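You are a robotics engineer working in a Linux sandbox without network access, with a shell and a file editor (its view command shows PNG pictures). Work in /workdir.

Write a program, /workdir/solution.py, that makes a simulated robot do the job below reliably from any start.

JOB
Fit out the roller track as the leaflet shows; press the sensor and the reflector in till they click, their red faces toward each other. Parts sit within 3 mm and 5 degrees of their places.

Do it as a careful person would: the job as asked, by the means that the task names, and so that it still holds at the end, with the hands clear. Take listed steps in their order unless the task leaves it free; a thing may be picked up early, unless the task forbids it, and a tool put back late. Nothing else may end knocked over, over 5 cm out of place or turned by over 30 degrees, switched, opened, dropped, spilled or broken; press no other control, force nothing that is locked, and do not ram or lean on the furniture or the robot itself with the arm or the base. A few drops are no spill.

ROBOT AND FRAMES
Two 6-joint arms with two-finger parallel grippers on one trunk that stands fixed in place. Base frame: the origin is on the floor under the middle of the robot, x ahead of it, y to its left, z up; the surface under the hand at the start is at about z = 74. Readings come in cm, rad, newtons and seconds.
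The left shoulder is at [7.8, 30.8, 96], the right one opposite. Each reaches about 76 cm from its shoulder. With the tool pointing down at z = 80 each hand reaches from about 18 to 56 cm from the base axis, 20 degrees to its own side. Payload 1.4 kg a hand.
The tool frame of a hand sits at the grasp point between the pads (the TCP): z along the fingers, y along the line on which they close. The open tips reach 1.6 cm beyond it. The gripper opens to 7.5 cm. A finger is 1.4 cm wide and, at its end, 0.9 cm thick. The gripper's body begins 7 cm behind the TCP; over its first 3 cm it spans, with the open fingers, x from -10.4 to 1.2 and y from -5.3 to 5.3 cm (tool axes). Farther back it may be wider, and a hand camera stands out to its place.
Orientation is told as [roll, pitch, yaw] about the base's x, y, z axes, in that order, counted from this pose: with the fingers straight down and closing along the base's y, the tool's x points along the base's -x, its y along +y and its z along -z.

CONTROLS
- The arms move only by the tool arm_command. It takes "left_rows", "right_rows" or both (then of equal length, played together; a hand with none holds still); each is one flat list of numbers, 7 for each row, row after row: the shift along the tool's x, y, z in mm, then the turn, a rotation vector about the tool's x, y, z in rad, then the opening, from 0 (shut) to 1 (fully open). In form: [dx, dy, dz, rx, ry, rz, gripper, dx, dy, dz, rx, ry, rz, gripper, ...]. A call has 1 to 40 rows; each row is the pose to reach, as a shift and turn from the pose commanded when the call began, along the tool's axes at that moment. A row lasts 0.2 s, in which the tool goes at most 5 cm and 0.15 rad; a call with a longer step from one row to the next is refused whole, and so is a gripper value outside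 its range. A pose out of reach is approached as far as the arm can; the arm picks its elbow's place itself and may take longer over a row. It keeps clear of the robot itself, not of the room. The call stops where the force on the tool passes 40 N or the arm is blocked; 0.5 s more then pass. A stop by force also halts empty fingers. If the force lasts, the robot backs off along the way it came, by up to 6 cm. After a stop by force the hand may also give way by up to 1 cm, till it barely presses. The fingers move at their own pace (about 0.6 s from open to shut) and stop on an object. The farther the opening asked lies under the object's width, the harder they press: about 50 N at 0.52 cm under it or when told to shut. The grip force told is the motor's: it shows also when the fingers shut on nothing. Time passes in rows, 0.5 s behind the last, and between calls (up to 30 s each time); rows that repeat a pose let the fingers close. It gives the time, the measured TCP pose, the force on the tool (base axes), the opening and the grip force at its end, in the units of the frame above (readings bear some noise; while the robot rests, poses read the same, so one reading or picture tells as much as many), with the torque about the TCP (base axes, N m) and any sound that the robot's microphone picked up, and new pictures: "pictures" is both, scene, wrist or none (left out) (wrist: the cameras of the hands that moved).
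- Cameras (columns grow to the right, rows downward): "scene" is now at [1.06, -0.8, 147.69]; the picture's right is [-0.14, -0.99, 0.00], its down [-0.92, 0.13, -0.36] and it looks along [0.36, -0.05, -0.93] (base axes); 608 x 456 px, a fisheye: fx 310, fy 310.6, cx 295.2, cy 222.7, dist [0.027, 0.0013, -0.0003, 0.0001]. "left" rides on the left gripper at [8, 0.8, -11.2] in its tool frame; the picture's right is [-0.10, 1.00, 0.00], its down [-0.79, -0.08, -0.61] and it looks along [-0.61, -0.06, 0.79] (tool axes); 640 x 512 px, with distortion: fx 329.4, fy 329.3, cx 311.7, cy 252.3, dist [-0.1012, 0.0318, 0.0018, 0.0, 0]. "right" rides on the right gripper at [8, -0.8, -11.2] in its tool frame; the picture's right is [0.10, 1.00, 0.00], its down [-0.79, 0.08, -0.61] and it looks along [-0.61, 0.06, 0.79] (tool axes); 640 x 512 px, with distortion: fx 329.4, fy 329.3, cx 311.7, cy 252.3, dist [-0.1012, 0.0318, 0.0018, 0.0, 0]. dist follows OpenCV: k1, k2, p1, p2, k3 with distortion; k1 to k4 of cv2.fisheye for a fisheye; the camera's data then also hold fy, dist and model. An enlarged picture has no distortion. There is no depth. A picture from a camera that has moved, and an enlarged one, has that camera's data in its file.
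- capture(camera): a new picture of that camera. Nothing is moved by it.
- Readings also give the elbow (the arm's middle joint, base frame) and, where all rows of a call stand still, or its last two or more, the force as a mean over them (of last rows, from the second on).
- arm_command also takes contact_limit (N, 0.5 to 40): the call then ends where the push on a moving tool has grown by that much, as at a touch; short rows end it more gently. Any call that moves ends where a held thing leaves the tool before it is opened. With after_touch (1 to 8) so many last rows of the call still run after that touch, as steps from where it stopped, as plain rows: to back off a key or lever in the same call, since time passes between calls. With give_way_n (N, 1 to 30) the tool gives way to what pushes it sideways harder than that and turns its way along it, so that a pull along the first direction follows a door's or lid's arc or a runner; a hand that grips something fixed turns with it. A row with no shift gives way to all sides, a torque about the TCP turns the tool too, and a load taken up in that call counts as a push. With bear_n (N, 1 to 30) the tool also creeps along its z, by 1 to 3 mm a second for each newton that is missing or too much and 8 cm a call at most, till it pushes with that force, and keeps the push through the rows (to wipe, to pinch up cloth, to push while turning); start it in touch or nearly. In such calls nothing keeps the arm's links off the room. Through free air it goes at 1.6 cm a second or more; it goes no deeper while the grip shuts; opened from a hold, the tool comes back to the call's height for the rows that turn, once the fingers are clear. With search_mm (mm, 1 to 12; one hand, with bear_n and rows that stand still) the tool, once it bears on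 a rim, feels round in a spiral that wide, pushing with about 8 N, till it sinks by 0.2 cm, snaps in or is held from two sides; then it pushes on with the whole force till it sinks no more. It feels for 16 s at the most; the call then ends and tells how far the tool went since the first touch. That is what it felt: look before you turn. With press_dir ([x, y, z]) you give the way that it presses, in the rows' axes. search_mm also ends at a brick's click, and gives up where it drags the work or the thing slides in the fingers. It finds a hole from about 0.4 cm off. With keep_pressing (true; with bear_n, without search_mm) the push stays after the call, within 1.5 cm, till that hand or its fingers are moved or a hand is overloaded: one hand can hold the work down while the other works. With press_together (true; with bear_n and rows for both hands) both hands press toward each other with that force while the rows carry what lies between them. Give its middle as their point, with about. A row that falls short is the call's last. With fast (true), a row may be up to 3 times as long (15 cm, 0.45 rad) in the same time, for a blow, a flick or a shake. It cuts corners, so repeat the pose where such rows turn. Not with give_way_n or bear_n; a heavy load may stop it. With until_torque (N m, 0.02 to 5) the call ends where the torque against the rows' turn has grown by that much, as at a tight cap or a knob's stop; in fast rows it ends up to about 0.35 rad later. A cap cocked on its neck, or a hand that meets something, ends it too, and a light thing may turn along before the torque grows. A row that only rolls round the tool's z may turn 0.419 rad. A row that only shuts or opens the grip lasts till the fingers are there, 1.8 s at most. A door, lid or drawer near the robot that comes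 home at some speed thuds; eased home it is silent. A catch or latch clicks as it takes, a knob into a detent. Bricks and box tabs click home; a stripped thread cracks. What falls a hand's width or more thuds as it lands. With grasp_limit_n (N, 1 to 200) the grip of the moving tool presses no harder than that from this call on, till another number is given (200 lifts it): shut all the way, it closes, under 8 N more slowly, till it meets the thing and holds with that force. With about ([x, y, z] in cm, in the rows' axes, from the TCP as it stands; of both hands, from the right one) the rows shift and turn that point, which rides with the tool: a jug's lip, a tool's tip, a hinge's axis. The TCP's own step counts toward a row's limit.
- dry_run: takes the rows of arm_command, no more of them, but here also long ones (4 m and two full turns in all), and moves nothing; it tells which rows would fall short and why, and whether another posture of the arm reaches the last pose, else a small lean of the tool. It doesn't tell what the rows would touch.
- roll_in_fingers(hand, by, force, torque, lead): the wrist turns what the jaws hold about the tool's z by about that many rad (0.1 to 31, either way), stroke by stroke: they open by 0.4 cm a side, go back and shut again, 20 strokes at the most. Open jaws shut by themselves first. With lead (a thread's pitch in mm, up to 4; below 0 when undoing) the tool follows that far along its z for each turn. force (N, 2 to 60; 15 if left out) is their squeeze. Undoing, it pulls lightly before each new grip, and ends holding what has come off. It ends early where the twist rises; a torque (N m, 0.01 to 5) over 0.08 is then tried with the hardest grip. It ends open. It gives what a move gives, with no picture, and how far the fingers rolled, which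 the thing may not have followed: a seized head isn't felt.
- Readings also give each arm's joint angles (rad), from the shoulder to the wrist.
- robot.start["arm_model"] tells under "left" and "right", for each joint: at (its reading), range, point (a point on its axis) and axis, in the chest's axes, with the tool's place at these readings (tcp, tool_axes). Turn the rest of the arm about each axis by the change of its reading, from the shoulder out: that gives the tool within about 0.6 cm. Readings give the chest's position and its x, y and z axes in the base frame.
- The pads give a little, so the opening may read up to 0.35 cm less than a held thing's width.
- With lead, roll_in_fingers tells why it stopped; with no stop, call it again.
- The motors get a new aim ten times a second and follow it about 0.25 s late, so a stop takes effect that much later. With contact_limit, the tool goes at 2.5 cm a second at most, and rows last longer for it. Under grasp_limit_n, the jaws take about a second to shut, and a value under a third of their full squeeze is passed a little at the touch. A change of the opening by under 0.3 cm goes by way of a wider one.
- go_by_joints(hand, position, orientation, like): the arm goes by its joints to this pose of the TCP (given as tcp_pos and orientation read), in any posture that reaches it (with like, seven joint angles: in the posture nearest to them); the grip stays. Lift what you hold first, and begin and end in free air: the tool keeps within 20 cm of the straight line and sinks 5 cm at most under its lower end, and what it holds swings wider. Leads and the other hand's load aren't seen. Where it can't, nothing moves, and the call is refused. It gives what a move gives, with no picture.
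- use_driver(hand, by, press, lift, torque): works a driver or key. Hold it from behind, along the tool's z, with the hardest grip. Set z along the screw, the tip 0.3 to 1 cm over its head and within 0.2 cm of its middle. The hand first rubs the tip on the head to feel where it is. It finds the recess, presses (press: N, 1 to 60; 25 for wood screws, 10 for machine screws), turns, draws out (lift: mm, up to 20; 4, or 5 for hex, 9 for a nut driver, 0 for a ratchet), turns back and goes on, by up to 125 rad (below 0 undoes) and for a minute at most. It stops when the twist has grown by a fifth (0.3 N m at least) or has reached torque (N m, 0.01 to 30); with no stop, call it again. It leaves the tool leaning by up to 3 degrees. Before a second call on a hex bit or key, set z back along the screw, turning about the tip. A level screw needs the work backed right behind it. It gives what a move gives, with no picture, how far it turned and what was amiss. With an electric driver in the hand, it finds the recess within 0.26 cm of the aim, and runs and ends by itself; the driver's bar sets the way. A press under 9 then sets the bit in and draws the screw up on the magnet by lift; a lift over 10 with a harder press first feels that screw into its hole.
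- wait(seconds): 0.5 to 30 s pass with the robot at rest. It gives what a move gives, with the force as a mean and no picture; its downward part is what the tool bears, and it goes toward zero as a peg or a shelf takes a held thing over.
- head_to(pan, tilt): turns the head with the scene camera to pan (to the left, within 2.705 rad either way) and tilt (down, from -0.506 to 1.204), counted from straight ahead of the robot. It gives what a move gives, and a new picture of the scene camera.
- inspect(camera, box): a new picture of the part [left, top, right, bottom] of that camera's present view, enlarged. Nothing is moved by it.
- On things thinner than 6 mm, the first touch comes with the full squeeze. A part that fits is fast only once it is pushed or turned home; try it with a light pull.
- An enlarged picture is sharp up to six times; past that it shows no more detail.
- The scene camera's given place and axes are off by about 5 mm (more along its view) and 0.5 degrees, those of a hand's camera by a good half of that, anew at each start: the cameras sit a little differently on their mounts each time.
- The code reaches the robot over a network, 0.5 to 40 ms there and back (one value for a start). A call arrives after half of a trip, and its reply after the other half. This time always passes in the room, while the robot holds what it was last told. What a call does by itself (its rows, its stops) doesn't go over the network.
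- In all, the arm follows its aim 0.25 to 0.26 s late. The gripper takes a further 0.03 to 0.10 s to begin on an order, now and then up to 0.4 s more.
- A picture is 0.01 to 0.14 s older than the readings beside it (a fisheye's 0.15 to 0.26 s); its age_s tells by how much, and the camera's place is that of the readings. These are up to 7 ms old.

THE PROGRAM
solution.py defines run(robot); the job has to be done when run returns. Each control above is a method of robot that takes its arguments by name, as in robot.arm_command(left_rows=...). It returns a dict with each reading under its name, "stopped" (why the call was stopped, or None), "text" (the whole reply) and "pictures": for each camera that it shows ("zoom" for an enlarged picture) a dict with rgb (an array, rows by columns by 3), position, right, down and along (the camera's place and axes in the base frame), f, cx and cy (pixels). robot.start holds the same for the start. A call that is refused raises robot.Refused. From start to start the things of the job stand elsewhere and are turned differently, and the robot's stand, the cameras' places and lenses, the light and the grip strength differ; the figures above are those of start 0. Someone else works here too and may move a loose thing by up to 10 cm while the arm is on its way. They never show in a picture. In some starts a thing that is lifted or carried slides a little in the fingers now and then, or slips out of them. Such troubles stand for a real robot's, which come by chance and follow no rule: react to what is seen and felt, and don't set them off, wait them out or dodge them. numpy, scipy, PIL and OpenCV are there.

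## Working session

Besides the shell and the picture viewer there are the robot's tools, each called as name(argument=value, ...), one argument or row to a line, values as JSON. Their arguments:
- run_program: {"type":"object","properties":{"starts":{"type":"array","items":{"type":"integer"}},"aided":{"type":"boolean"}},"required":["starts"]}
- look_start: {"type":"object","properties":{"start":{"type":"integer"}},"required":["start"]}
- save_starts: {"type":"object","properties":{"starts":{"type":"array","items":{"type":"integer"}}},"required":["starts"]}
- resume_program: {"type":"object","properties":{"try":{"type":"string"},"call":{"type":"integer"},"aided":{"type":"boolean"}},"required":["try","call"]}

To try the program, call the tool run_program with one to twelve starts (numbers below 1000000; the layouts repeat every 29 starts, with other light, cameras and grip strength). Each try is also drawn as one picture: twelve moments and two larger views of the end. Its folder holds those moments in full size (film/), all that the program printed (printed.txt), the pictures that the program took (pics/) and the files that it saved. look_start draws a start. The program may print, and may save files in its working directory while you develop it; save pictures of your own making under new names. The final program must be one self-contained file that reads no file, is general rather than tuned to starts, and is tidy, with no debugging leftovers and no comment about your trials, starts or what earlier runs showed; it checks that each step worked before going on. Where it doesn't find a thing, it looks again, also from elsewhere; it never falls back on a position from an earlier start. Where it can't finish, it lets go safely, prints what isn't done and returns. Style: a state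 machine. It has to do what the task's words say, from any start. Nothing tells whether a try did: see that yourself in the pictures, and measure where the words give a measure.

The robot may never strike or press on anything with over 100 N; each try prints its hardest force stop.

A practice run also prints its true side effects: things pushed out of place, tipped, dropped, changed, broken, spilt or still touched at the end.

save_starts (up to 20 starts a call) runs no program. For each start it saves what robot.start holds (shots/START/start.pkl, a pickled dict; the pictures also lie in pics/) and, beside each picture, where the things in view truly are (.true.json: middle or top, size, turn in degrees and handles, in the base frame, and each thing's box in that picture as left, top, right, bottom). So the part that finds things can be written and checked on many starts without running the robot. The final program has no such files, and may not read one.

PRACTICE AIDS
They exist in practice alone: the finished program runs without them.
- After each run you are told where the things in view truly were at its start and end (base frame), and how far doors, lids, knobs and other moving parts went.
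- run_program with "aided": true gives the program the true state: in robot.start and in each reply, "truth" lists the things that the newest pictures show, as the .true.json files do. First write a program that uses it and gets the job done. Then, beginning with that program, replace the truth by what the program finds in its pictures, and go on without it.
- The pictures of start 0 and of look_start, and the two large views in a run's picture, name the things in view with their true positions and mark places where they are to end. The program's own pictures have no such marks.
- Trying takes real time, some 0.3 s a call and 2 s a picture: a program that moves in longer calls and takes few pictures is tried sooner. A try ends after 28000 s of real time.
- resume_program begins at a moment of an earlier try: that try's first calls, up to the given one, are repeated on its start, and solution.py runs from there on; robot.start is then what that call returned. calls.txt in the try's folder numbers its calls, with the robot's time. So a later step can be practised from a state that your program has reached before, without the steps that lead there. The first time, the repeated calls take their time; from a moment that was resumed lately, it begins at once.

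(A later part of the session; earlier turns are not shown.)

```bash
cd /workdir; cat src/20_shapes.py; cat src/10_geometry.py
```

```text
# ------------------------------------------------------------------------------------ shapes


class Solid:
    """A convex body with a paint. Of a smooth one, only the outline shows."""

    def __init__(self, *corners, paint=None, smooth=False):
        self.corners, self.paint, self.smooth = np.vstack(corners).astype(float), paint, smooth
        self.hull, self.centre = ConvexHull(self.corners), self.corners.mean(0)
        self.radius = np.linalg.norm(self.corners - self.centre, axis=1).max()
        distinct = np.unique(np.round(self.hull.equations, 5), axis=0, return_index=True)[1]
        self.normals, self.offsets = self.hull.equations[distinct, :3], self.hull.equations[distinct, 3]

    def holds(self, points):
        return (points @ self.normals.T + self.offsets).max(-1) < 0

    def hides(self, eye, points):
        """Which of the points lie behind this body, seen from the eye."""
        start = self.normals @ eye + self.offsets + 0.03
        end = points @ self.normals.T + self.offsets + 0.03
        cross = start / np.where(np.abs(start - end) < 1e-9, 1e-9, start - end)
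        enters = np.where((start > 0) & (end <= 0), cross, 0).max(1)
        leaves = np.where((start <= 0) & (end > 0), cross, 1).min(1)
        return (enters < leaves) & ~((start > 0) & (end > 0)).any(1)

    def edge_samples(self, step):
        """Rows of point, direction, the two faces' normals, weight and sharpness, along all edges."""
        rows, planes = [], self.hull.equations[:, :3]
        for face, triangle in enumerate(self.hull.simplices):
            for corner, other in enumerate(self.hull.neighbors[face]):
                if other > face and planes[face] @ planes[other] < 0.9999:
                    a, b = self.corners[np.delete(triangle, corner)]
                    length = np.linalg.norm(b - a)
                    count = max(1, round(length / step))
                    sharp = planes[face] @ planes[other] < 0.85 and not self.smooth
                    rest = np.r_[(b - a) / length, planes[face], planes[other], min(1, length / step), sharp]
                    rows += [np.r_[a + (b - a) * (k + 0.5) / count, rest] for k in range(count)]
        return np.array(rows)

    def face_samples(self, step):
        """Rows of point and normal, spread evenly over the faces."""
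        triangles = self.corners[self.hull.simplices]
        sides = triangles[:, 1:] - triangles[:, :1]
        areas = np.cumsum(np.linalg.norm(np.cross(sides[:, 0], sides[:, 1]), axis=1)) / 2
        count = int(areas[-1] / step**2) + 24
        face = np.searchsorted(areas, (np.arange(count) + 0.5) / count * areas[-1])
        mix = np.outer(np.arange(count) + 0.5, [0.754878, 0.569840]) % 1
        mix = np.where(mix.sum(1, keepdims=True) > 1, 1 - mix, mix)
        points = triangles[face, 0] + (mix[:, :, None] * sides[face]).sum(1)
        return np.c_[points, self.hull.equations[face, :3]]


class Shape:
    """A union of solids, with samples of its edges and of its painted faces.

    Edges along the axes in `emphasis` count for more, where they are short but needed.
    """

    def __init__(self, solids, step=0.3, emphasis=(0, 0, 0)):
        self.solids, self.step = solids, step
        self.corners = np.vstack([solid.corners for solid in solids])
        edges, faces, paints = [], [np.zeros((0, 6))], []
        for solid in solids:
            rows = solid.edge_samples(step)
            point, left, right = rows[:, :3], rows[:, 6:9], rows[:, 9:12]
            a, b, c = (self.holds(point + 0.02 * way, solid) for way in (left - right, right - left, left + right))
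            edges.append(rows[(~a & ~b & ~c) | ((a ^ b) & c)])
            if solid.paint:
                rows = solid.face_samples(1.5 * step)
                faces.append(rows[~self.holds(rows[:, :3] + 0.03 * rows[:, 3:], solid)])
                paints += [solid.paint] * len(faces[-1])
        edges, faces = np.vstack(edges), np.vstack(faces)
        self.points, self.directions, self.lefts, self.rights = (edges[:, k:k + 3] for k in (0, 3, 6, 9))
        self.weights, self.creases = edges[:, 12] * (1 + np.abs(self.directions) @ emphasis), edges[:, 13] > 0
        self.spots, self.spot_normals, self.paints = faces[:, :3], faces[:, 3:], np.array(paints)

    def holds(self, points, but=None):
        inside = np.zeros(len(points), bool)
        for solid in self.solids:
            if solid is not but:
                inside |= solid.holds(points)
        return inside

    def unhidden(self, eye, points, picked):
        index = np.nonzero(picked)[0]
        sights = unit(points[index] - eye)
        for solid in self.solids:
            toward = solid.centre - eye
            near = np.nonzero(toward @ toward - (sights @ toward) ** 2 < solid.radius**2)[0]
            if len(near):
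                hidden = near[solid.hides(eye, points[index[near]])]
                index, sights = np.delete(index, hidden), np.delete(sights, hidden, 0)
        return index

    def edges_seen(self, eye):
        sight = unit(eye - self.points)
        a, b = (self.lefts * sight).sum(1), (self.rights * sight).sum(1)
        return self.unhidden(eye, self.points, ((a > 0) ^ (b > 0)) | ((a > 0.15) & (b > 0.15) & self.creases))

    def spots_seen(self, eye):
        return self.unhidden(eye, self.spots, (self.spot_normals * unit(eye - self.spots)).sum(1) > 0.3)


def box(x, y, z):
    """Corners of a box; each argument is a range, or half a length about zero."""
    return lattice(*[(-side, side) if np.isscalar(side) else side for side in (x, y, z)])


def ring(centre, radius, axis=2, count=16):
    angles = np.arange(count) * 2 * np.pi / count
    flat = np.c_[np.cos(angles), np.sin(angles), np.zeros(count)]
    return np.asarray(centre) + radius * np.roll(flat, axis + 1, axis=1)


def rod(profile, paint, z=0.0, count=16):
    """A round body along x, from pairs of x and radius."""
    return Solid(*[ring((x, 0, z), radius, 0, count) for x, radius in profile], paint=paint, smooth=True)


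BENCH_HEIGHT = 74.0
RAIL_TOP = 5.5
NOTCHES = [13.3 - 4 * k for k in range(7)]
STOP_SLOT, SOCKET_Y, SOCKET_X, POST_TOP = -14.3, -10.7, 7.4, 6.2
SENSOR_HOLDER, REFLECTOR_HOLDER = (-3.98, -38.55, 1.79), (1.34, -38.55, 1.79)


def socket_solids(mouth, height, ends, half_x, half_y):
    """A post with a square hole in its top."""
    boxes = [box(ends, (side * half_y, side * 1.39), (-height, 0)) for side in (-1, 1)]
    boxes += [box(wall, half_y, (-height, 0)) for wall in ((ends[0], -half_x), (half_x, ends[1]))]
    return [Solid(corners + mouth) for corners in boxes + [box(half_x, half_y, (-height, -1.1))]]


def track_solids():
    solids = [Solid(box(8.77, 18.26, (0, 0.8)))]
    cuts = [(y, 0.36, 1.33) for y in NOTCHES] + [(STOP_SLOT, 0.455, 2.75)]
    highs, lows = [16.3] + [y - half for y, half, _ in cuts], [y + half for y, half, _ in cuts] + [-16.3]
    for side in (-1, 1):
        teeth = (side * 4.41, side * 5.24)
        solids.append(Solid(box((side * 5.24, side * 5.99), 16.3, (0.8, RAIL_TOP))))
        for low, high in zip(lows, highs):
            crown = (low + 0.18 * (low > -16), high - 0.18 * (high < 16))
            solids.append(Solid(box(teeth, (low, high), (0.8, 5.28)), box(teeth, crown, (5.4, RAIL_TOP))))
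        solids += [Solid(box(teeth, (y - half, y + half), (0.8, RAIL_TOP - depth))) for y, half, depth in cuts]
        for y in (11.3, -8.7):
            levels = ((RAIL_TOP, 0.245), (6.48, 0.245), (6.68, 0.1))
            solids.append(Solid(*[ring((side * 5.2, y, z), radius) for z, radius in levels]))
        solids += [Solid(*[ring((side * 7.6, y, z), 0.42) for z in (0.8, 1.17)]) for y in (-17.1, 17.1)]
    return (solids + socket_solids((-SOCKET_X, SOCKET_Y, POST_TOP), 5.4, (-1.09, 1.29), 0.55, 0.56)
            + socket_solids((SOCKET_X, SOCKET_Y, POST_TOP), 5.4, (-1.11, 1.1), 0.28, 0.955))


def fixture_solids():
    """The roller tray and the holder strip, which are bolted to the bench beside the track."""
    solids = [Solid(box((-10.5, 14.45), (23.3, 43.25), (0, 0.6))), Solid(box((-7.97, 16.93), (-41.07, -35.94), (0, 0.6)))]
    solids += [Solid(box(0.37, 0.17, (0.6, 1.0)) + at) for at in lattice([-7.5, -0.9, 4.9, 11.5], 24.9 + 2.4 * np.arange(8), [0])]
    solids += socket_solids(SENSOR_HOLDER, 1.19, (-1.09, 1.09), 0.59, 0.59) + socket_solids(REFLECTOR_HOLDER, 1.19, (-1.09, 1.09), 0.32, 0.99)
    solids += [Solid(box(0.56, 0.33, (0.6, 1.72)) + at) for at in lattice([6.66, 13.47], [-39.39, -37.72], [0])]
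    return solids + [Solid(*[ring((x, y, z), 0.42) for z in (0.6, 0.97)]) for x, y in ((2, 28.5), (2, 38.1), (-6.9, -38.5), (15.9, -38.5))]


TRACK = Shape(track_solids(), step=0.4)
FIXTURES = Shape(TRACK.solids + fixture_solids(), step=0.4)
PALLET = [Solid(box((-9.1, 15.3), (51.4, 80), (0, 1.25))), Solid(box((-3.0, 10), (52.5, 54.5), (0, 5.5))), Solid(box((-8.5, 14.5), (54.5, 80), (0, 4.0)))]
NEXT_BENCH_AND_WALL = [Solid(box((-35, 45), (-75, -53), (0, 5.5))), Solid(box((35, 49), 75, (0, 60)))]
# The plate that carries the robot's shoulders, in the base frame.
SHOULDERS = [Solid(box((-7.5, 17.1), 43.5, (82, 86.2)))] + [Solid(*[ring((6, y, z), 5.0) for z in (86, 101)]) for y in (-30, 30)]
LEAFLET = Shape([Solid(box((0, 0.3), 21.1, (0.15, 0.15)), box((14.7, 15.0), 21.1, (25.5, 25.5)), smooth=True)], step=1.0)
LEAFLET_BULK = [Solid(box((-0.1, 20), 21.2, (0, 0)), box((14.5, 20), 21.2, (26.5, 26.5)))]
BENCH_X, BENCH_Y = (-15.1, 35.0), (-48.5, 62.0)
BENCH_TOP = Shape([Solid(box((-15.1, 60), (-48.5, 90), (-3, 0)))], step=1.0)
SEAMS = Shape([Solid(box((side * 5.24, side * 5.99), 16.3, (RAIL_TOP - 0.05, RAIL_TOP))) for side in (-1, 1)], step=1.0)
TRACK_BULK = ([Solid(box((side * 4.41, side * 5.99), 16.3, (0, RAIL_TOP))) for side in (-1, 1)]
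              + [Solid(box((side * 6.1, side * 8.5), (SOCKET_Y - 1.39, SOCKET_Y + 1.39), (0, POST_TOP))) for side in (-1, 1)])


def roller_shape(paint):
    solids = [rod([(-4.0, 1.05), (-3.95, 1.1), (3.95, 1.1), (4.0, 1.05)], paint, count=32)]
    for end in (-1, 1):
        solids += [rod([(end * 4.0, 0.935), (end * 4.13, 0.935), (end * 4.18, 0.885)], "black", count=24),
                   rod([(end * 4.18, 0.3), (end * 5.03, 0.3), (end * 5.08, 0.25)], None, count=12)]
    return Shape(solids)


GUIDE_HOLES = np.array([-10 * Y, 10 * Y])


def guide_shape():
    body = Solid(box(0.805, 13.25, 0.9), box(0.36, 13.95, 0.9), paint="yellow")
    holes = [Solid(*[ring(hole + z * Z, 0.29) for z in (-0.925, 0.925)], paint="dark") for hole in GUIDE_HOLES]
    return Shape([body] + holes, emphasis=X)


def stop_shape():
    return Shape([Solid(box(5.1, 0.39, (-3.0, 2.47)), box(4.56, 0.39, (3.05, 3.05)), paint="orange")], emphasis=3 * Y)


def sensor_shape():
    return Shape([Solid(box(0.985, 0.96, (0, 3.29)), paint="blue"),
                  Solid(box((0.41, 1.05), 0.7, (1.0, 3.41)), paint="glass"),
                  Solid(box(0.48, 0.48, (-1.0, 0)), paint="dark"),
                  rod([(-1.8, 0.38), (-0.9, 0.38)], None, z=1.13)], step=0.2)


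def reflector_shape():
    return Shape([Solid(box(0.5, 1.485, (0, 3.85)), paint="white"),
                  Solid(box((-0.57, -0.4), 1.185, (1.13, 3.55)), paint="glass", smooth=True),
                  Solid(box(0.22, 0.87, (-0.95, 0)), paint="dark")], step=0.2)


# The gripper in its tool frame. A finger is given with its inner face at y = 0.
FINGER_SECTIONS = [box((-0.52, 0.68), (0.0, 0.27), (1.6, 1.6)), box((-2.63, 0.66), (0.03, 0.75), (-1.02, -1.02)),
                   box((-5.42, 0.70), (0.33, 1.94), (-4.0, -4.0)), box((-9.5, 0.7), (0.3, 2.4), (-5.3, -7.0))]
PALM = Solid(box((-10.0, 0.9), 4.6, (-9.0, -6.45)), box((-7.5, -1.3), 3.1, (-14.0, -9.0)))


def finger_solids(width, sections=4):
    pieces = list(zip(FINGER_SECTIONS, FINGER_SECTIONS[1:sections]))
    return [Solid(*[(end + Y * width / 2) * (1, side, 1) for end in piece], smooth=True) for side in (-1, 1) for piece in pieces]


"""Fits out the roller track: rollers, side guides, end stop, sensor and reflector.

The head camera finds the track and the loose parts. The track then serves as the world frame
(origin under its middle, on the bench; x across it, y along it, z up) and as the target on which
the arms are calibrated. Every part is measured again by the hand's camera before it is gripped,
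while it is held over its place, and after it has been let go. Lengths are in cm, angles in rad.
"""
import collections
import functools
import itertools
import re

import cv2
import numpy as np
from scipy.spatial import ConvexHull
from scipy.spatial.transform import Rotation

# ---------------------------------------------------------------------------------- geometry

DEG = np.pi / 180
X, Y, Z = np.eye(3)
TOOL_DOWN = np.diag([-1.0, 1.0, -1.0])


def turn(vector):
    """Rotation matrix (or matrices) of a rotation vector."""
    return Rotation.from_rotvec(vector).as_matrix()


def turn_vector(matrix):
    return Rotation.from_matrix(matrix).as_rotvec()


def pose(at=(0, 0, 0), axes=np.eye(3)):
    """4 x 4 pose (or poses) from a position and a rotation matrix."""
    at, axes = np.asarray(at, float), np.asarray(axes, float)
    out = np.zeros(np.broadcast_shapes(at.shape[:-1], axes.shape[:-2]) + (4, 4))
    out[..., :3, :3], out[..., :3, 3], out[..., 3, 3] = axes, at, 1
    return out


def inverse(frame):
    return np.linalg.inv(frame)


def place(frame, points):
    """Points given in a frame (or in each of several), in the parent's coordinates."""
    return np.asarray(points) @ np.swapaxes(frame[..., :3, :3], -1, -2) + frame[..., None, :3, 3]


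def local(frame, point):
    return (point - frame[:3, 3]) @ frame[:3, :3]


def raised(frame, height):
    return pose(np.multiply.outer(height, Z)) @ frame


def nudged(frame, step):
    """The frame shifted by step[:3] and turned about its own origin by step[3:] (world axes)."""
    return pose(frame[..., :3, 3] + step[..., :3], turn(step[..., 3:]) @ frame[..., :3, :3])


def gap(goal, frame):
    """The step that nudges the frame onto the goal."""
    spin = turn_vector(goal[..., :3, :3] @ np.swapaxes(frame[..., :3, :3], -1, -2))
    return np.concatenate([goal[..., :3, 3] - frame[..., :3, 3], spin], -1)


def spread(shift, degrees, axes=np.eye(3)):
    """Covariance of a pose, from standard deviations along and about the given axes."""
    root = np.kron(np.eye(2), axes) * np.r_[np.ones(3) * shift, np.ones(3) * degrees * DEG]
    return root @ root.T


def levered(covariance, arm):
    """The covariance of a rigid body's pose, told for a point that lies `arm` farther on."""
    lever = np.eye(6)
    lever[:3, 3:] = np.cross(np.eye(3), arm).T
    return lever @ covariance @ lever.T


def unit(vector):
    return vector / (np.linalg.norm(vector, axis=-1, keepdims=True) + 1e-12)


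def angle_about(axis, start, end):
    """The turn about the axis that takes one direction to another."""
    return np.arctan2(np.cross(start, end) @ axis, end @ start - (start @ axis) * (end @ axis))


def span(low, high, step):
    """Evenly spaced values from low to high, both included, at most `step` apart."""
    return np.linspace(low, high, int(np.ceil(abs(high - low) / step - 1e-9)) + 1)


def lattice(xs, ys, zs):
    return np.stack(np.meshgrid(xs, ys, zs, indexing="ij"), -1).reshape(-1, 3).astype(float)
```

```bash
cd /workdir; cat src/40_arm.py; cat dev/tk.py | head -80; cat dev/replay.py; cat dev/lg.sh; cat dev/plan_test.py
```

```text
# -------------------------------------------------------------------------------------- arms

FULL_OPENING = 7.5
JOINTS = [0, 1, 3, 4, 5, 6]


class Dropped(Exception):
    """The part has left the fingers."""


def subdivided(postures, count):
    return np.vstack([np.linspace(a, b, count, endpoint=False) for a, b in zip(postures, postures[1:])] + [postures[-1]])


def resampled(postures, efforts, shares):
    """The postures at these shares of the way, given the effort of each step from one to the next."""
    marks = np.r_[0, np.cumsum(efforts + 1e-9)]
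    return np.stack([np.interp(shares * marks[-1], marks, column) for column in postures.T], -1)


class Chain:
    """Forward and inverse kinematics of one arm in the base frame, for many postures at once."""

    def __init__(self, start, side):
        model = start["arm_model"][side]
        chest = pose(start["chest position"], Rotation.from_matrix(np.transpose(start["chest axes"])).as_matrix())
        self.zero, self.limits = np.array(model["at"])[JOINTS], np.array(model["range"])[JOINTS].T
        self.points = place(chest, np.array(model["point"])[JOINTS])
        self.axes = unit(np.array(model["axis"])[JOINTS] @ chest[:3, :3].T)
        self.tool = chest @ pose(model["tcp"], Rotation.from_matrix(np.transpose(model["tool_axes"])).as_matrix())

    def links(self, joints):
        """How each link lies, compared with the posture in which the model is given."""
        spins = turn(((joints - self.zero)[..., None] * self.axes).reshape(-1, 3)).reshape(joints.shape + (3, 3))
        steps = pose(self.points - (spins @ self.points[..., None])[..., 0], spins)
        return list(itertools.accumulate(np.moveaxis(steps, -3, 0), np.matmul))

    def forward(self, joints):
        return self.links(joints)[-1] @ self.tool

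    def jacobian(self, joints):
        links = np.array(self.links(joints))
        axes = (links[:, :3, :3] @ self.axes[..., None])[..., 0]
        levers = (links[-1] @ self.tool)[:3, 3] - place(links, self.points[:, None])[:, 0]
        return np.c_[np.cross(axes, levers), axes].T

    def backward(self, goals):
        """Joint angles for the goals, and for each whether it is reached."""
        joints, _ = self.estimate(goals)
        return self.estimate(goals @ inverse(self.forward(joints)) @ goals)

    def estimate(self, goals):
        """The closed solution: the arm lies in an upright plane, whose points are complex numbers here."""
        hub, normal, pitch_axis, roll_axis = self.points[0], self.axes[1], self.axes[4], self.axes[5]
        outward = np.cross(normal, Z)
        wrist = self.points[5] + roll_axis * (roll_axis @ (self.points[4] - self.points[5]))
        motion = goals @ inverse(self.tool)
        reach = place(motion, wrist[None])[..., 0, :] - hub
        swing = angle_about(Z, wrist - hub, reach)
        back = turn(-np.multiply.outer(swing, Z))
        hand, plane = back @ motion[..., :3, :3], outward + 1j * Z
        tilt = angle_about(normal, np.cross(normal, roll_axis), np.cross(normal, hand @ roll_axis))
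        shoulder, elbow, joint = (self.points[1:4] - hub) @ plane
        line = (back @ reach[..., None])[..., 0] @ plane - np.exp(-1j * tilt) * ((wrist - hub) @ plane - joint) - shoulder
        upper, fore = elbow - shoulder, joint - elbow
        cosine = (np.abs(line) ** 2 - abs(upper) ** 2 - abs(fore) ** 2) / (2 * abs(upper * fore))
        bend = np.arccos(np.clip(cosine, -1, 1)) - np.angle(upper / fore)
        lift = np.angle((upper + fore * np.exp(-1j * bend)) / line)
        hand = turn(-np.multiply.outer(tilt, normal)) @ hand
        lean = angle_about(pitch_axis, roll_axis, hand @ roll_axis)
        roll = angle_about(roll_axis, pitch_axis, turn(-np.multiply.outer(lean, pitch_axis)) @ hand @ pitch_axis)
        joints = self.zero + np.stack([swing * np.sign(self.axes[0, 2]), lift, bend, tilt - lift - bend, lean, roll], -1)
        return (joints + np.pi) % (2 * np.pi) - np.pi, np.abs(cosine) < 1


class Arm:
    """One arm with its gripper and camera, working in the world frame.

    The joints' readings are off by some degrees. These offsets, and the base's place, are
    learnt from pictures of the track. `aim` is the posture commanded, `held` the pose of the
    gripped part in the tool frame.
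    """

    ERROR_SPREAD = np.r_[np.array([1.0, 1.2, 1.5, 3.5, 2.0, 2.5]) * DEG, 0.7, 0.7, 0.3, np.full(3, 0.3 * DEG)]
    PLAY = spread(0.12, 0.3)
    PARKED = np.array([-1.6, 0.05, 1.7, 1.35, np.pi / 2, 0.0])

    def __init__(self, robot, side):
        self.robot, self.side, self.chain = robot, side, Chain(robot.start, side)
        self.take_readings(robot.start)
        self.aim, self.opening, self.heard = self.joints, FULL_OPENING, ""
        self.held = None
        self.mount = inverse(self.chain.forward(self.joints)) @ camera_pose(robot.start["pictures"][side])
        self.mount_spread = levered(spread(0.3, 0.25), -self.mount[:3, 3])
        self.base, self.trim, self.tint, self.sightings = np.eye(4), np.eye(4), (1, 1, 1), []
        self.errors, self.error_spread = np.zeros(12), np.diag(self.ERROR_SPREAD**2)

    def reading(self, name):
        return self.reply[f"{self.side}_{name}"]

    def take_readings(self, reply):
        """The joints' readings are rounded coarsely, so the angles are taken from the tool's pose."""
        self.reply = reply
        tool = pose(self.reading("tcp_pos"), Rotation.from_euler("xyz", self.reading("orientation")).as_matrix() @ TOOL_DOWN)
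        self.joints = self.chain.backward(tool)[0]

    @property
    def tool(self):
        return self.tool_at(self.joints)

    @property
    def shoulder(self):
        return place(self.base, self.chain.points)[0]

    def tool_at(self, joints):
        return self.trim @ nudged(self.base, self.errors[6:]) @ self.chain.forward(joints + self.errors[:6])

    def sensitivity(self, joints):
        """How the tool's pose changes with the twelve errors."""
        tool, jacobian = self.chain.forward(joints + self.errors[:6]), self.chain.jacobian(joints + self.errors[:6])
        carried = np.eye(6)
        carried[:3, 3:] = np.cross(np.eye(3), self.base[:3, :3] @ tool[:3, 3]).T
        return np.c_[np.kron(np.eye(2), self.base[:3, :3]) @ jacobian, carried]

    def doubt(self):
        """Covariance of the tool's present pose."""
        change = self.sensitivity(self.joints)
        return change @ self.error_spread @ change.T + self.PLAY

    def learn(self, tool, covariance):
        """Take in where the tool was seen to be at the present readings."""
        self.trim = np.eye(4)
        self.sightings.append((self.joints, tool, np.linalg.inv(covariance + self.PLAY)))
        for _ in range(3):
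            firmness, pull = np.diag(self.ERROR_SPREAD**-2), -self.errors / self.ERROR_SPREAD**2
            for joints, seen, weight in self.sightings:
                change, miss = self.sensitivity(joints), gap(seen, self.tool_at(joints))
                weight = weight / (1 + miss @ weight @ miss / 30)**0.5
                firmness, pull = firmness + change.T @ weight @ change, pull + change.T @ weight @ miss
            self.error_spread = np.linalg.inv(firmness)
            self.errors = self.errors + self.error_spread @ pull

    def anchor(self, tool):
        """Make the present readings stand for this pose."""
        self.trim = tool @ inverse(self.tool) @ self.trim

    def solve(self, tools):
        """Readings that put the tool at these poses, and how far (rad) they keep from any limit."""
        joints, reached = self.chain.backward(inverse(self.trim @ nudged(self.base, self.errors[6:])) @ tools)
        joints = joints - self.errors[:6]
        room = np.minimum(joints - self.chain.limits[0], self.chain.limits[1] - joints)
        room[..., 2] = 0.7 * (room[..., 2] - 0.36)
        return joints, np.where(reached, room.min(-1), -1.0)

    def play(self, path):
        """Run through a list of postures, one a row. Tells whether the arm got through.

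        A nearly straight elbow is moved more slowly, or the hand would stray from its readings.
        """
        path = np.vstack([self.aim, path])
        efforts = np.maximum(1, np.abs(np.diff(4.0 / np.maximum(path[:, 2], 0.3) ** 2)))
        path = resampled(path, efforts, span(0, efforts.sum(), 1)[1:] / efforts.sum())
        for first in range(0, len(path), 40):
            piece = path[first:first + 40]
            steps = inverse(self.chain.forward(self.aim)) @ self.chain.forward(piece)
            rows = np.c_[10 * steps[:, :3, 3], turn_vector(steps[:, :3, :3]), np.full(len(piece), self.opening / FULL_OPENING)]
            self.take_readings(self.robot.arm_command(**{f"{self.side}_rows": rows.ravel().tolist()}))
            LOG.call(self, piece, {})  # DEV
            self.heard += " ".join(re.findall("heard:.*", self.reply["text"]))
            halted = bool(self.reply["stopped"]) or "out of reach" in self.reply["text"]
            self.aim = self.joints if halted else piece[-1]
            if self.held is not None and self.reading("width") < 0.25:
                self.held = None
                raise Dropped
            if halted:
                return False
        return True

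    def path(self, postures, pace=1.0):
        """Rows through the postures, by the joints, easing in and out."""
        fine = subdivided(postures, 24)
        tools = self.chain.forward(fine)
        steps = gap(tools[1:], tools[:-1])
        efforts = np.max([np.linalg.norm(steps[:, :3], axis=1) / 4.2, np.linalg.norm(steps[:, 3:], axis=1) / 0.125,
                          np.abs(np.diff(fine, axis=0)).max(1) / 0.15], axis=0)
        rows = np.arange(int(efforts.sum() / pace) + 3)
        speeds = np.minimum(3, np.minimum(rows, rows[::-1]) + 1)
        return resampled(fine, efforts, np.cumsum(speeds) / speeds.sum())

    def aims(self, steps):
        """Postures that lie by these small steps (world axes) from the one commanded."""
        return self.solve(nudged(self.tool_at(self.aim), steps))[0]

    def shift(self, step, pace=0.6):
        """Move the command along a straight line, by at most `pace` a row."""
        count = int(max(np.linalg.norm(step[:3]), 12 * np.linalg.norm(step[3:])) / pace) + 1
        return self.play(self.aims(np.outer(np.arange(1, count + 1) / count, step)))

    def glide(self, tool, pace=0.6):
        return self.shift(gap(tool, self.tool), pace)

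    def rise(self, height, pace=0.4):
        return self.shift(np.r_[height * Z, 0, 0, 0], pace)

    def lag(self):
        """The step from where the tool is to where it is told to be."""
        return gap(self.tool_at(self.aim), self.tool)

    def lower(self, tool, stride=0.25, way=Z):
        """Go down to a pose by short steps, each of which also mends the sideways error.

        The joints stick and slip, so this is more exact than corrections at rest.
        Tells whether the tool got there or is held up.
        """
        for _ in range(30):
            miss = gap(tool, self.tool)
            ahead = -miss[:3] @ way
            if ahead < 0.12:
                return True
            step = 0.6 * miss
            step[:3] += way * (0.6 * ahead - min(ahead, stride))
            if self.lag()[:3] @ way < -0.75 or not self.shift(step, stride / 5):
                break
        return False

    def wiggle(self, radius, turns=5):
        """Circle round in a widening spiral and back to the middle."""
        share = np.arange(1, 7 * turns + 5) / (7 * turns)
        angles, radii = 2 * np.pi * turns * share, radius * np.interp(share, [0, 1, share[-1]], [0.2, 1, 0])
        return self.play(self.aims(np.c_[radii * np.cos(angles), radii * np.sin(angles), np.zeros((len(share), 4))]))

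    def swivel(self, point, angle):
        """Turn to and fro about an upright axis through a point, by up to this angle."""
        share = np.arange(1, 41) / 40
        turns = np.outer(angle * np.sin(6 * np.pi * share) * np.interp(share, [0, 0.4, 0.6, 1], [0.3, 1, 1, 0.1]), Z)
        return self.play(self.aims(np.c_[np.cross(turns, self.tool[:3, 3] - point), turns]))

    def set_opening(self, width):
        self.opening = float(np.clip(width, 0, FULL_OPENING))
        self.play([self.aim] * 4)

    def look(self):
        picture = self.robot.capture(camera=self.side)["pictures"][self.side]
        return View(picture, self.tool @ self.mount, self.tint)

    def hand(self):
        """The gripper, as something that blocks the sight."""
        return self.tool, finger_solids(self.reading("width")) + [PALM]

    def find_mount(self, view):
        """Refine the camera's place on the gripper from the outline of the open fingers."""
        fingers = Shape(finger_solids(self.reading("width"), 3), step=0.15)
        view.camera = self.mount
        view.nearness = view.void.copy()
        view.nearness[int(view.centre[1] + 0.2 * view.f):] = 9
        found = fit_widely(view, fingers, np.eye(4), self.mount_spread)
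        if found.edges > 0.3:
            self.mount = inverse(found.pose) @ self.mount
            self.mount_spread = found.covariance + spread(0.03, 0.05)
        LOG.fit("mount", view, fingers, found)  # DEV
        view.camera = self.tool @ self.mount


import os; os.environ["OMP_NUM_THREADS"]=os.environ["OPENBLAS_NUM_THREADS"]="1"
import sys; sys.path.insert(0,'/workdir/dev')
from lib import *
cv2.setNumThreads(1)
import pickle,glob,time
np.set_printoptions(precision=2,suppress=True,linewidth=170)
def save(fn,rgb): cv2.imwrite('/workdir/pics/'+fn,np.ascontiguousarray(rgb[:,:,::-1]))
def data(s): return pickle.load(open(sorted(glob.glob(f'/workdir/runs/01[23]_start{s}/D.pkl'))[-1],'rb'))
def tile(ims,cols):
    h=max(i.shape[0] for i in ims); w=max(i.shape[1] for i in ims)
    ims=[np.pad(i,((0,h-i.shape[0]),(0,w-i.shape[1]),(0,0))) for i in ims]; ims+=[ims[0]*0]*(-len(ims)%cols)
    return np.vstack([np.hstack(ims[k:k+cols]) for k in range(0,len(ims),cols)])
def ortho(views,z,x0,x1,y0,y1,s):
    P=lattice(np.arange(x1,x0,-1/s),np.arange(y1,y0,-1/s),[z]).reshape(len(np.arange(x1,x0,-1/s)),-1,3); out=np.zeros(P.shape,np.uint8)
    for v in views:
        uv=v.project(P)[0]; ok=sample(v.void,uv,cv2.INTER_NEAREST,9)==0; out[ok]=sample(v.rgb,uv)[ok]
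    return out
def draw(im,v,sh,fr,col=(255,0,255),s=1):
    i=sh.edges_seen(local(fr,v.eye)); P=place(fr,sh.points[i]); P=P[v.shows(P)]
    for u,w in (v.project(P)[0]+.5)*s-.5: cv2.circle(im,(int(u*16),int(w*16)),10,col,-1,cv2.LINE_AA,4)
    return im
# iterate over logged fits of a run together with the job state that preceded them
from tk import *
from show import rec, view
import re
def fits(run,want):
    d=sorted(glob.glob(f'/workdir/runs/{run}'))[0]; st=None; L=open(d+'/log.txt').read().split('\n')
    for i,l in enumerate(L):
        if l.startswith('=='): p=l.split(); st=(p[1],int(p[3]))
        m=re.match(r'  f(\d+) (\S+)',l)
        if m and want(int(m[1]),m[2],st[0],l): yield int(m[1]),st[0],load_job(d+'/dbg/s%04d_%s.pkl'%(st[1],st[0]))[0],rec(run,m[1]),l,L[i+1]
#!/bin/bash
# lg.sh RUNDIRPREFIX : short summary of logs
for d in $(ls -d /workdir/runs/$1 2>/dev/null || ls -d /workdir/runs/$1*); do echo "### $(basename $d) $(grep '^==' $d/log.txt | tail -1)"; awk '
/MOVE/{m=$0; sub(/^ +MOVE /,"",m); shown=0; k=0; split(m,a," cost "); split(a[2],b," "); if (b[1]>8 || m~/ASIDE/) {print m; shown=1}}
/SETBACK|PRECAUTION|GIVE UP|left the tool|stopped|thud|Error|Traceback|File "/{ if(!shown){print m; shown=1} s=$0; sub(/<lib.*/,"",s); print "     L" NR ":" substr(s,1,170)}
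' $d/log.txt; done
from tk import *
import lib
class R: pass
def scene(s):
    leaf,parts,c=load(f'/workdir/dev/bench{s}.pkl'); r=R(); r.start=data(s)['start']; arms=[Arm(r,h) for h in('left','right')]
    for a in arms: a.base=pose(-np.r_[c[:2],74])
    B=Bench(leaf,arms[0].base); B.parts=[Part(p.kind,p.pose,p.merit) for p in parts if p.merit>.29]
    for p in B.parts: B.rest(p,np.r_[1-c[0],-c[1],73])
    return B,arms
def go(B,arm,tool,part,L,what):
    j,room=arm.solve(tool)
    if room<=0: return False
    load_=place(arm.held,part.kind.cloud[::3]) if part else np.zeros((0,3))
    legs=plan_route(arm,j,B.relief(*[part]*(part is not None)),load_)
    if legs is not None: arm.aim=arm.joints=j
    return legs is not None
def routes(B,arms,m,L):
    arm=m.arm
    for o in arms:
        if o is not arm and abs(o.aim-o.PARKED).max()>.2:
            if plan_route(o,o.PARKED,B.relief(),np.zeros((0,3))) is None: L.append('  NO PARK')
            o.aim=o.joints=o.PARKED
    arm.held=None; arm.opening=m.width+2*m.gap; arm.reply=dict(arm.reply); arm.reply[arm.side+'_width']=arm.opening
    if not any(go(B,arm,m.over_source(h),None,L,'a') for h in (7,5,3.5)): L.append('  NO APPROACH'); LOG.move(m)
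    arm.held=inverse(m.grip); arm.opening=0; arm.reply[arm.side+'_width']=m.width; arm.aim=arm.joints=arm.solve(raised(m.over_source(0),2.0))[0]
    e=m.part.kind.entry if m.seat is not None else .5
    if not any(go(B,arm,raised(m.target@m.grip,e+h),m.part,L,'c') for h in (2,1.2,.5)): L.append('  NO CARRY'); LOG.move(m)
    arm.held=None; arm.opening=m.width+2*m.release_gap; arm.aim=arm.joints=arm.solve(raised(m.target@m.grip,5.))[0]
def simulate(B,arms,s,lim=6.5):
    P=Planner(B,arms); t0=time.time(); [setattr(a,'aim',a.PARKED) for a in arms]; L=[]; LOG.w=L.append
    for k in KINDS:
        for tries in range(12):
            if not B.open_places(k) or not B.loose(k): break
            m=P.next_move(k)
            if m is None: L.append('  FAIL %s %s'%(k.name,B.loose(k)[0].middle)); B.parts.remove(B.loose(k)[0]); continue
            if m.cost>lim or lim<7 and (m.seat is None or m.part.seat is not None): LOG.move(m)
            if m.target is None: m.target=m.source
            routes(B,arms,m,L)
            m.part.pose=m.part.kind.settled(m.target); m.part.seat=m.seat
    print(s,'%.0fs'%(time.time()-t0)); print('\n'.join(L).replace('  MOVE',''),flush=True)
if __name__=='__main__':
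  for s in map(int,sys.argv[1:]): simulate(*scene(s),s)
```

```bash
cd /workdir; ls runs | tail -30; grep -v "^.*locate" runs/038_start15/log.txt | cut -c1-200 | head -120; cat runs/038_start15/printed.txt | tail -20
```

```text
033_start68
033_start69
033_start70
033_start71
033_start72
034_start88
034_start95
035_start95
036_start124
036_start153
036_start89
036_start91
036_start95
036_start98
037_start15
037_start16
037_start17
037_start18
037_start19
037_start20
037_start21
037_start22
037_start23
037_start24
037_start25
037_start26
038_start15
038_start18
038_start27
038_start28
env {'OPENBLAS_NUM_THREADS': '1', 'OMP_NUM_THREADS': '1'}
== find_track call 0 t 0 real 0
  c1 l n15  at[5.31 55.06 99.98] lag[-0.05 0.04 -0.28] w7.49 F[2 3 2] 
  c2 r n15  at[5.35 -55.05 99.57] lag[-0.09 -0.04 0.14] w7.51 F[0 -3 2] 
  f001 track e0.78 p1.00 s1.00 at[49.79 4.17 73.57][0.3 0.2 0.1] sd[0.021 0.006 0.029]
  f002 leaflet e0.66 p1.00 s1.00 at[15.38 -0.84 0.03][0.0 -0.0 -0.5] sd[0.039 0.028 0.035]
== survey call 5 t 8 real 10
  f003 survey sid [1.2 -26.0 1.0] m0.84; sid [7.0 -30.7 1.0] m0.82; ste [-4.2 35.7 1.7] m0.77; ste [-5.9 24.2 1.7] m0.74; bra [0.9 46.5 1.1] m0.71; ste [1.9 22.8 1.7] m0.66; end [10.1 -38.5 5.0] m0.65
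== calibrate call 14 t 12 real 41
  c15 l n20  at[-2.23 11.97 18.26] lag[0.23 0.03 -0.26] w7.49 F[-2 1 0] 
  f004 mount e0.67 p1.00 s0.52 at[0.11 -0.05 -0.32][0.1 -0.0 -0.1] sd[0.011 0.010 0.027]
  c17 l n8  at[-0.91 -5.91 15.39] lag[-0.09 -0.09 -0.39] w7.49 F[10 -6 2] 
  c19 l n13  at[0.02 21.89 14.70] lag[-0.02 0.11 0.30] w7.49 F[8 -2 2] 
  c21 l n9  at[-3.12 4.20 13.91] lag[0.12 -0.20 0.09] w7.49 F[-1 2 -0] 
  c23 l n29  at[-45.70 52.79 25.33] lag[-0.10 -0.17 -0.03] w7.49 F[1 3 0] 
  c24 r n23  at[-1.87 -11.99 18.05] lag[-0.13 -0.01 -0.05] w7.51 F[-4 -3 -0] 
  f009 mount e0.61 p1.00 s0.53 at[0.22 0.11 -0.19][-0.1 -0.0 0.0] sd[0.012 0.011 0.029]
  c26 r n8  at[-0.06 -21.91 14.89] lag[0.06 -0.09 0.11] w7.51 F[-9 -4 -1] 
  c28 r n8  at[-2.88 -4.19 13.65] lag[-0.12 0.19 0.35] w7.51 F[2 2 0] 
== look_around call 29 t 56 real 67
== choose call 29 t 56 real 67
  MOVE brake roller left from [0.9 46.5 1.1] to [0.0 -6.7 4.5] cost 1.9 tilt 30/29 spin 0 pad [0.0 0.0] depth 1.25 gap 0.80/1.30
== approach call 29 t 56 real 67
  c30 r n30  at[-44.59 -59.02 25.78] lag[-0.14 0.08 -0.11] w7.51 F[1 -2 0] 
  c31 l n15  at[0.09 45.72 11.00] lag[0.14 -0.08 -0.32] w3.81 F[-7 -3 0] 
  c32 l n3  at[0.33 46.23 9.51] lag[-0.10 0.21 -0.32] w3.81 F[0 -0 1] 
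  f014 part brake roller e0.76 p0.99 s0.97 at[0.82 46.61 1.05][-0.0 -0.1 7.5] sd[0.041 0.010 0.046]
  f015 part steel roller e0.39 p1.00 s0.46 at[-4.22 35.73 1.65][0.0 0.0 -0.1] sd[0.062 0.044 0.057]
== grasp call 33 t 68 real 74
  c34 l n6  at[0.21 46.67 5.16] lag[-0.12 0.07 -0.34] w3.81 F[-0 -1 2] 
  f017 part brake roller e0.74 p1.00 s1.00 at[0.76 46.66 1.08][0.0 -0.1 7.5] sd[0.047 0.008 0.038]
  c36 l n6  at[0.13 46.75 4.65] lag[-0.11 -0.05 -0.40] w3.81 F[0 -1 1] 
  c37 l n6  at[0.12 46.67 3.98] lag[-0.10 -0.08 -0.33] w3.81 F[-1 -0 1] 
  c38 l n6  at[0.14 46.65 3.42] lag[-0.10 -0.12 -0.37] w3.81 F[1 -0 0] 
  c39 l n6  at[0.08 46.59 3.08] lag[-0.04 -0.11 -0.33] w3.81 F[0 0 1] 
  c40 l n6  at[0.02 46.48 2.73] lag[0.05 -0.01 -0.28] w3.81 F[-1 0 0] 
  c41 l n6  at[0.06 46.69 2.42] lag[0.09 -0.16 -0.27] w3.81 F[6 2 -2] 
  c42 l n5  at[0.28 46.58 2.31] lag[-0.08 -0.12 -0.42] w3.81 F[0 -0 1] 
  c43 l n3  at[0.16 46.44 1.99] lag[-0.05 0.01 -0.24] w3.81 F[-8 -4 2] 
  # at grip [-0.02 0.13 0.18][0.1 0.1 0.1]
  c44 l n4  at[0.13 46.53 1.99] lag[-0.02 -0.08 -0.24] w2.04 F[-3 -1 1] 
== carry call 44 t 88 real 86
  c45 l n7  at[-0.37 46.25 3.44] lag[0.48 0.20 0.81] w2.04 F[-1 0 -2] 
  c46 l n4  at[-0.26 46.31 6.38] lag[0.42 0.15 0.79] w2.04 F[-1 -1 -2] 
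  c47 l n21  at[-0.75 -6.50 13.03] lag[0.11 -0.20 0.20] w2.04 F[8 -7 1] 
  c48 l n4  at[-0.67 -6.60 8.79] lag[0.03 -0.10 -0.06] w2.04 F[1 -0 0] 
== align call 48 t 98 real 91
  f019 held brake roller e0.75 p0.97 s0.73 at[-0.08 -6.53 7.90][-0.1 0.5 -0.2] sd[0.058 0.014 0.033]
  # align [0.07 -0.17 -1.19][-0.0 -0.5 0.2]
  c50 l n6  at[-0.88 -6.54 8.20] lag[0.23 -0.18 0.01] w2.04 F[-2 2 0] 
  c51 l n6  at[-0.72 -6.62 7.88] lag[0.20 -0.19 -0.11] w2.04 F[0 0 2] 
  c52 l n4  at[-0.79 -6.62 7.06] lag[0.31 -0.23 0.36] w2.04 F[1 -2 -1] 
  f021 held brake roller e0.72 p0.96 s0.68 at[-0.12 -6.64 6.17][-0.0 0.1 0.2] sd[0.064 0.015 0.033]
  # align [0.12 -0.05 -0.25][0.0 -0.1 -0.2]
  c54 l n1  at[-0.81 -6.63 7.05] lag[0.45 -0.30 0.56] w2.04 F[-2 2 -2] 
  c55 l n6  at[-0.52 -6.81 7.30] lag[0.24 -0.15 0.11] w2.04 F[-2 2 -0] 
  c56 l n6  at[-0.55 -6.77 7.24] lag[0.18 -0.12 -0.03] w2.04 F[1 0 0] 
  c57 l n6  at[-0.60 -6.75 7.02] lag[0.16 -0.10 -0.00] w2.04 F[0 0 0] 
  c58 l n6  at[-0.68 -6.64 6.75] lag[0.20 -0.18 0.07] w2.04 F[-2 2 -0] 
  # at entry [0.02 -0.06 0.00][-0.4 -0.2 0.1]
== insert call 58 t 112 real 101
  c59 l n6  at[-0.71 -6.68 6.19] lag[0.23 -0.17 0.32] w2.04 F[4 -4 -0] 
  c60 l n6  at[-0.75 -6.63 5.97] lag[0.30 -0.23 0.24] w2.04 F[1 -1 -0] 
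  c61 l n6  at[-0.61 -6.71 5.82] lag[0.21 -0.20 0.09] w2.04 F[-3 3 0] 
  c62 l n6  at[-0.66 -6.75 5.64] lag[0.23 -0.14 -0.03] w2.04 F[-3 4 -0] 
  c63 l n6  at[-0.66 -6.74 5.39] lag[0.22 -0.12 -0.08] w2.04 F[-1 0 0] 
  # inserted [-0.01 0.04 -0.09][0.1 0.2 -0.2]
  # inserted [-0.01 0.04 -0.09][0.1 0.2 -0.2]
  # inserted [-0.01 0.04 -0.09][0.1 0.2 -0.2]
  c64 l n6  at[-0.66 -6.72 5.29] lag[0.22 -0.11 -0.28] w2.04 F[-1 1 1] 
  c65 l n4  at[-0.64 -6.73 5.28] lag[0.19 -0.09 -0.51] w2.04 F[0 -1 2] 
  c66 l n4  at[-0.66 -6.75 5.25] lag[0.20 -0.05 -0.71] w2.04 F[-4 4 3] 
  c67 l n4  at[-0.65 -6.77 5.27] lag[0.19 0.00 -0.93] w2.04 F[2 -1 2] 
  f023 held brake roller e0.71 p0.99 s0.29 at[-0.03 -6.76 4.54][0.3 -0.3 -0.1] sd[0.129 0.017 0.054]
  # seen [0.03 0.06 -0.07][-0.3 0.3 0.1]
== release call 68 t 126 real 109
  c69 l n3  at[-0.63 -6.73 5.36] lag[0.02 -0.03 -0.22] w2.04 F[1 -1 2] 
  c70 l n4  at[-0.61 -6.70 5.35] lag[-0.00 -0.06 -0.21] w4.83 F[1 -1 1] 
  c71 l n13  at[-0.66 -6.55 10.12] lag[0.05 -0.22 0.52] w4.83 F[-2 2 -2] 
== check call 71 t 132 real 112
  f025 part brake roller e0.74 p1.00 s0.63 at[-0.01 -6.77 4.51][0.0 -0.0 -0.1] sd[0.054 0.010 0.044]
  # placed [0.01 0.07 -0.04][0.0 0.0 0.1]
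== choose call 72 t 132 real 113
  MOVE brake roller left from [20.5 27.6 1.1] to [22.4 29.2 1.1] SWING -50 cost 25.6 tilt 45/45 spin 0 pad [-3.3 0.0] depth 1.40 gap 1.30/0.00
== approach call 72 t 132 real 120
  c73 l n14  at[18.46 30.86 9.29] lag[0.04 0.11 -0.20] w4.83 F[10 1 -0] 
  f028 part brake roller e0.21 p0.26 s1.00 at[20.69 27.04 2.68][18.4 -14.2 106.7] sd[0.187 0.121 0.110]
== seek call 75 t 143 real 127
  # PRECAUTION ('seek', <lib.Part object at 0x7fd396c1b250>)
  c76 l n15  at[14.12 25.48 11.00] lag[0.01 0.01 0.23] w7.49 F[7 -1 -0] 
  f030 part brake roller e0.07 p0.08 s1.00 at[21.02 26.39 2.81][-9.5 7.2 103.6] sd[0.184 0.161 0.286]
  # SETBACK the brake roller is not where it was seen
== survey call 77 t 150 real 131
  c78 l n30  at[-45.61 52.82 25.61] lag[-0.12 -0.18 0.08] w7.49 F[-1 -4 -3] 
  f031 survey sid [1.2 -26.0 1.0] m0.84; sid [7.0 -30.7 1.0] m0.82; ste [-4.2 35.7 1.7] m0.77; ste [-5.9 24.2 1.7] m0.74; bra [26.9 26.3 1.1] m0.66; ste [1.9 22.8 1.7] m0.66; end [10.1 -38.5 5.0] m0.6
== calibrate call 87 t 158 real 153
  c88 r n22  at[-2.07 -12.02 18.30] lag[0.07 0.02 -0.30] w7.51 F[-9 -5 -2] 
== look_around call 89 t 175 real 159
== choose call 89 t 175 real 159
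  # SETBACK no brake roller can be gripped
== survey call 89 t 175 real 162
  c90 r n22  at[-44.65 -59.00 25.44] lag[-0.09 -0.04 0.14] w7.51 F[1 -2 2] 
  f033 survey sid [1.2 -26.0 1.0] m0.84; sid [7.0 -30.7 0.9] m0.82; ste [-4.2 35.7 1.7] m0.77; ste [-5.9 24.2 1.7] m0.73; bra [26.9 26.3 1.1] m0.66; ste [1.9 22.8 1.7] m0.66; end [10.1 -38.5 5.0] m0.6
== calibrate call 99 t 185 real 188
== look_around call 99 t 185 real 188
== choose call 99 t 185 real 188
  # GIVE UP no brake roller can be gripped
== give_up call 99 t 185 real 190
== finish call 99 t 185 real 190
Setback: the brake roller is not where it was seen.
Setback: no brake roller can be gripped.
Giving up: no brake roller can be gripped.
Not fitted: 1 x brake roller, 5 x steel roller, 2 x side guide, 1 x end stop, 1 x sensor, 1 x reflector.
```

```bash
cd /workdir; cat runs/037_start15/printed.txt; ls runs/037_start15 runs/037_start15/film runs/038_start15; cat runs/037_start15/calls.txt | cut -c1-150 | sed -n 60,130p
```

```text
Setback: the steel roller is not where it was seen.
Setback: no steel roller can be gripped.
Giving up: no steel roller can be gripped.
Not fitted: 1 x steel roller, 2 x side guide, 1 x end stop, 1 x sensor, 1 x reflector.
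runs/037_start15:
calls.txt
film
film.png
pics
printed.txt
solution.py

runs/037_start15/film:
00_0s.png
01_50s.png
02_77s.png
03_113s.png
04_170s.png
05_241s.png
06_323s.png
07_454s.png
08_626s.png
09_786s.png
10_843s.png
11_879s.png

runs/038_start15:
calls.txt
dbg
film
film.png
log.txt
pics
printed.txt
solution.py
60 122.0 s arm_command
61 123.7 s arm_command
62 125.4 s arm_command
63 126.9 s arm_command
64 128.4 s arm_command
65 128.5 s capture
66 130.3 s arm_command
67 131.8 s arm_command
68 134.9 s arm_command
69 134.9 s capture
70 150.9 s arm_command
71 151.5 s capture
72 152.3 s capture
73 156.4 s arm_command
74 156.4 s capture
75 160.4 s arm_command
76 162.1 s arm_command
77 163.8 s arm_command
78 164.8 s arm_command
79 166.5 s arm_command
80 168.2 s arm_command
81 169.5 s arm_command
82 170.6 s arm_command
83 172.3 s arm_command
84 173.8 s arm_command
85 175.9 s arm_command
86 177.1 s arm_command
87 182.0 s arm_command
88 183.0 s head_to
89 183.1 s inspect
90 183.1 s inspect
91 183.1 s inspect
92 183.1 s inspect
93 183.2 s inspect
94 183.2 s inspect
95 183.2 s inspect
96 183.2 s inspect
97 199.1 s arm_command
98 199.1 s capture
99 214.4 s arm_command
100 219.4 s arm_command
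101 219.4 s capture
102 220.3 s capture
103 224.8 s arm_command
104 224.8 s capture
105 228.1 s arm_command
106 229.8 s arm_command
107 231.5 s arm_command
108 232.4 s arm_command
109 234.1 s arm_command
110 235.8 s arm_command
111 237.6 s arm_command
112 239.1 s arm_command
113 240.6 s arm_command
114 242.1 s arm_command
115 244.2 s arm_command
116 245.6 s arm_command
117 250.7 s arm_command
118 251.7 s head_to
119 251.8 s inspect
120 251.8 s inspect
121 251.8 s inspect
122 251.8 s inspect
123 251.8 s inspect
124 251.8 s inspect
125 251.9 s inspect
126 251.9 s inspect
127 283.1 s arm_command
128 283.1 s capture
129 289.7 s arm_command
130 289.7 s capture
```

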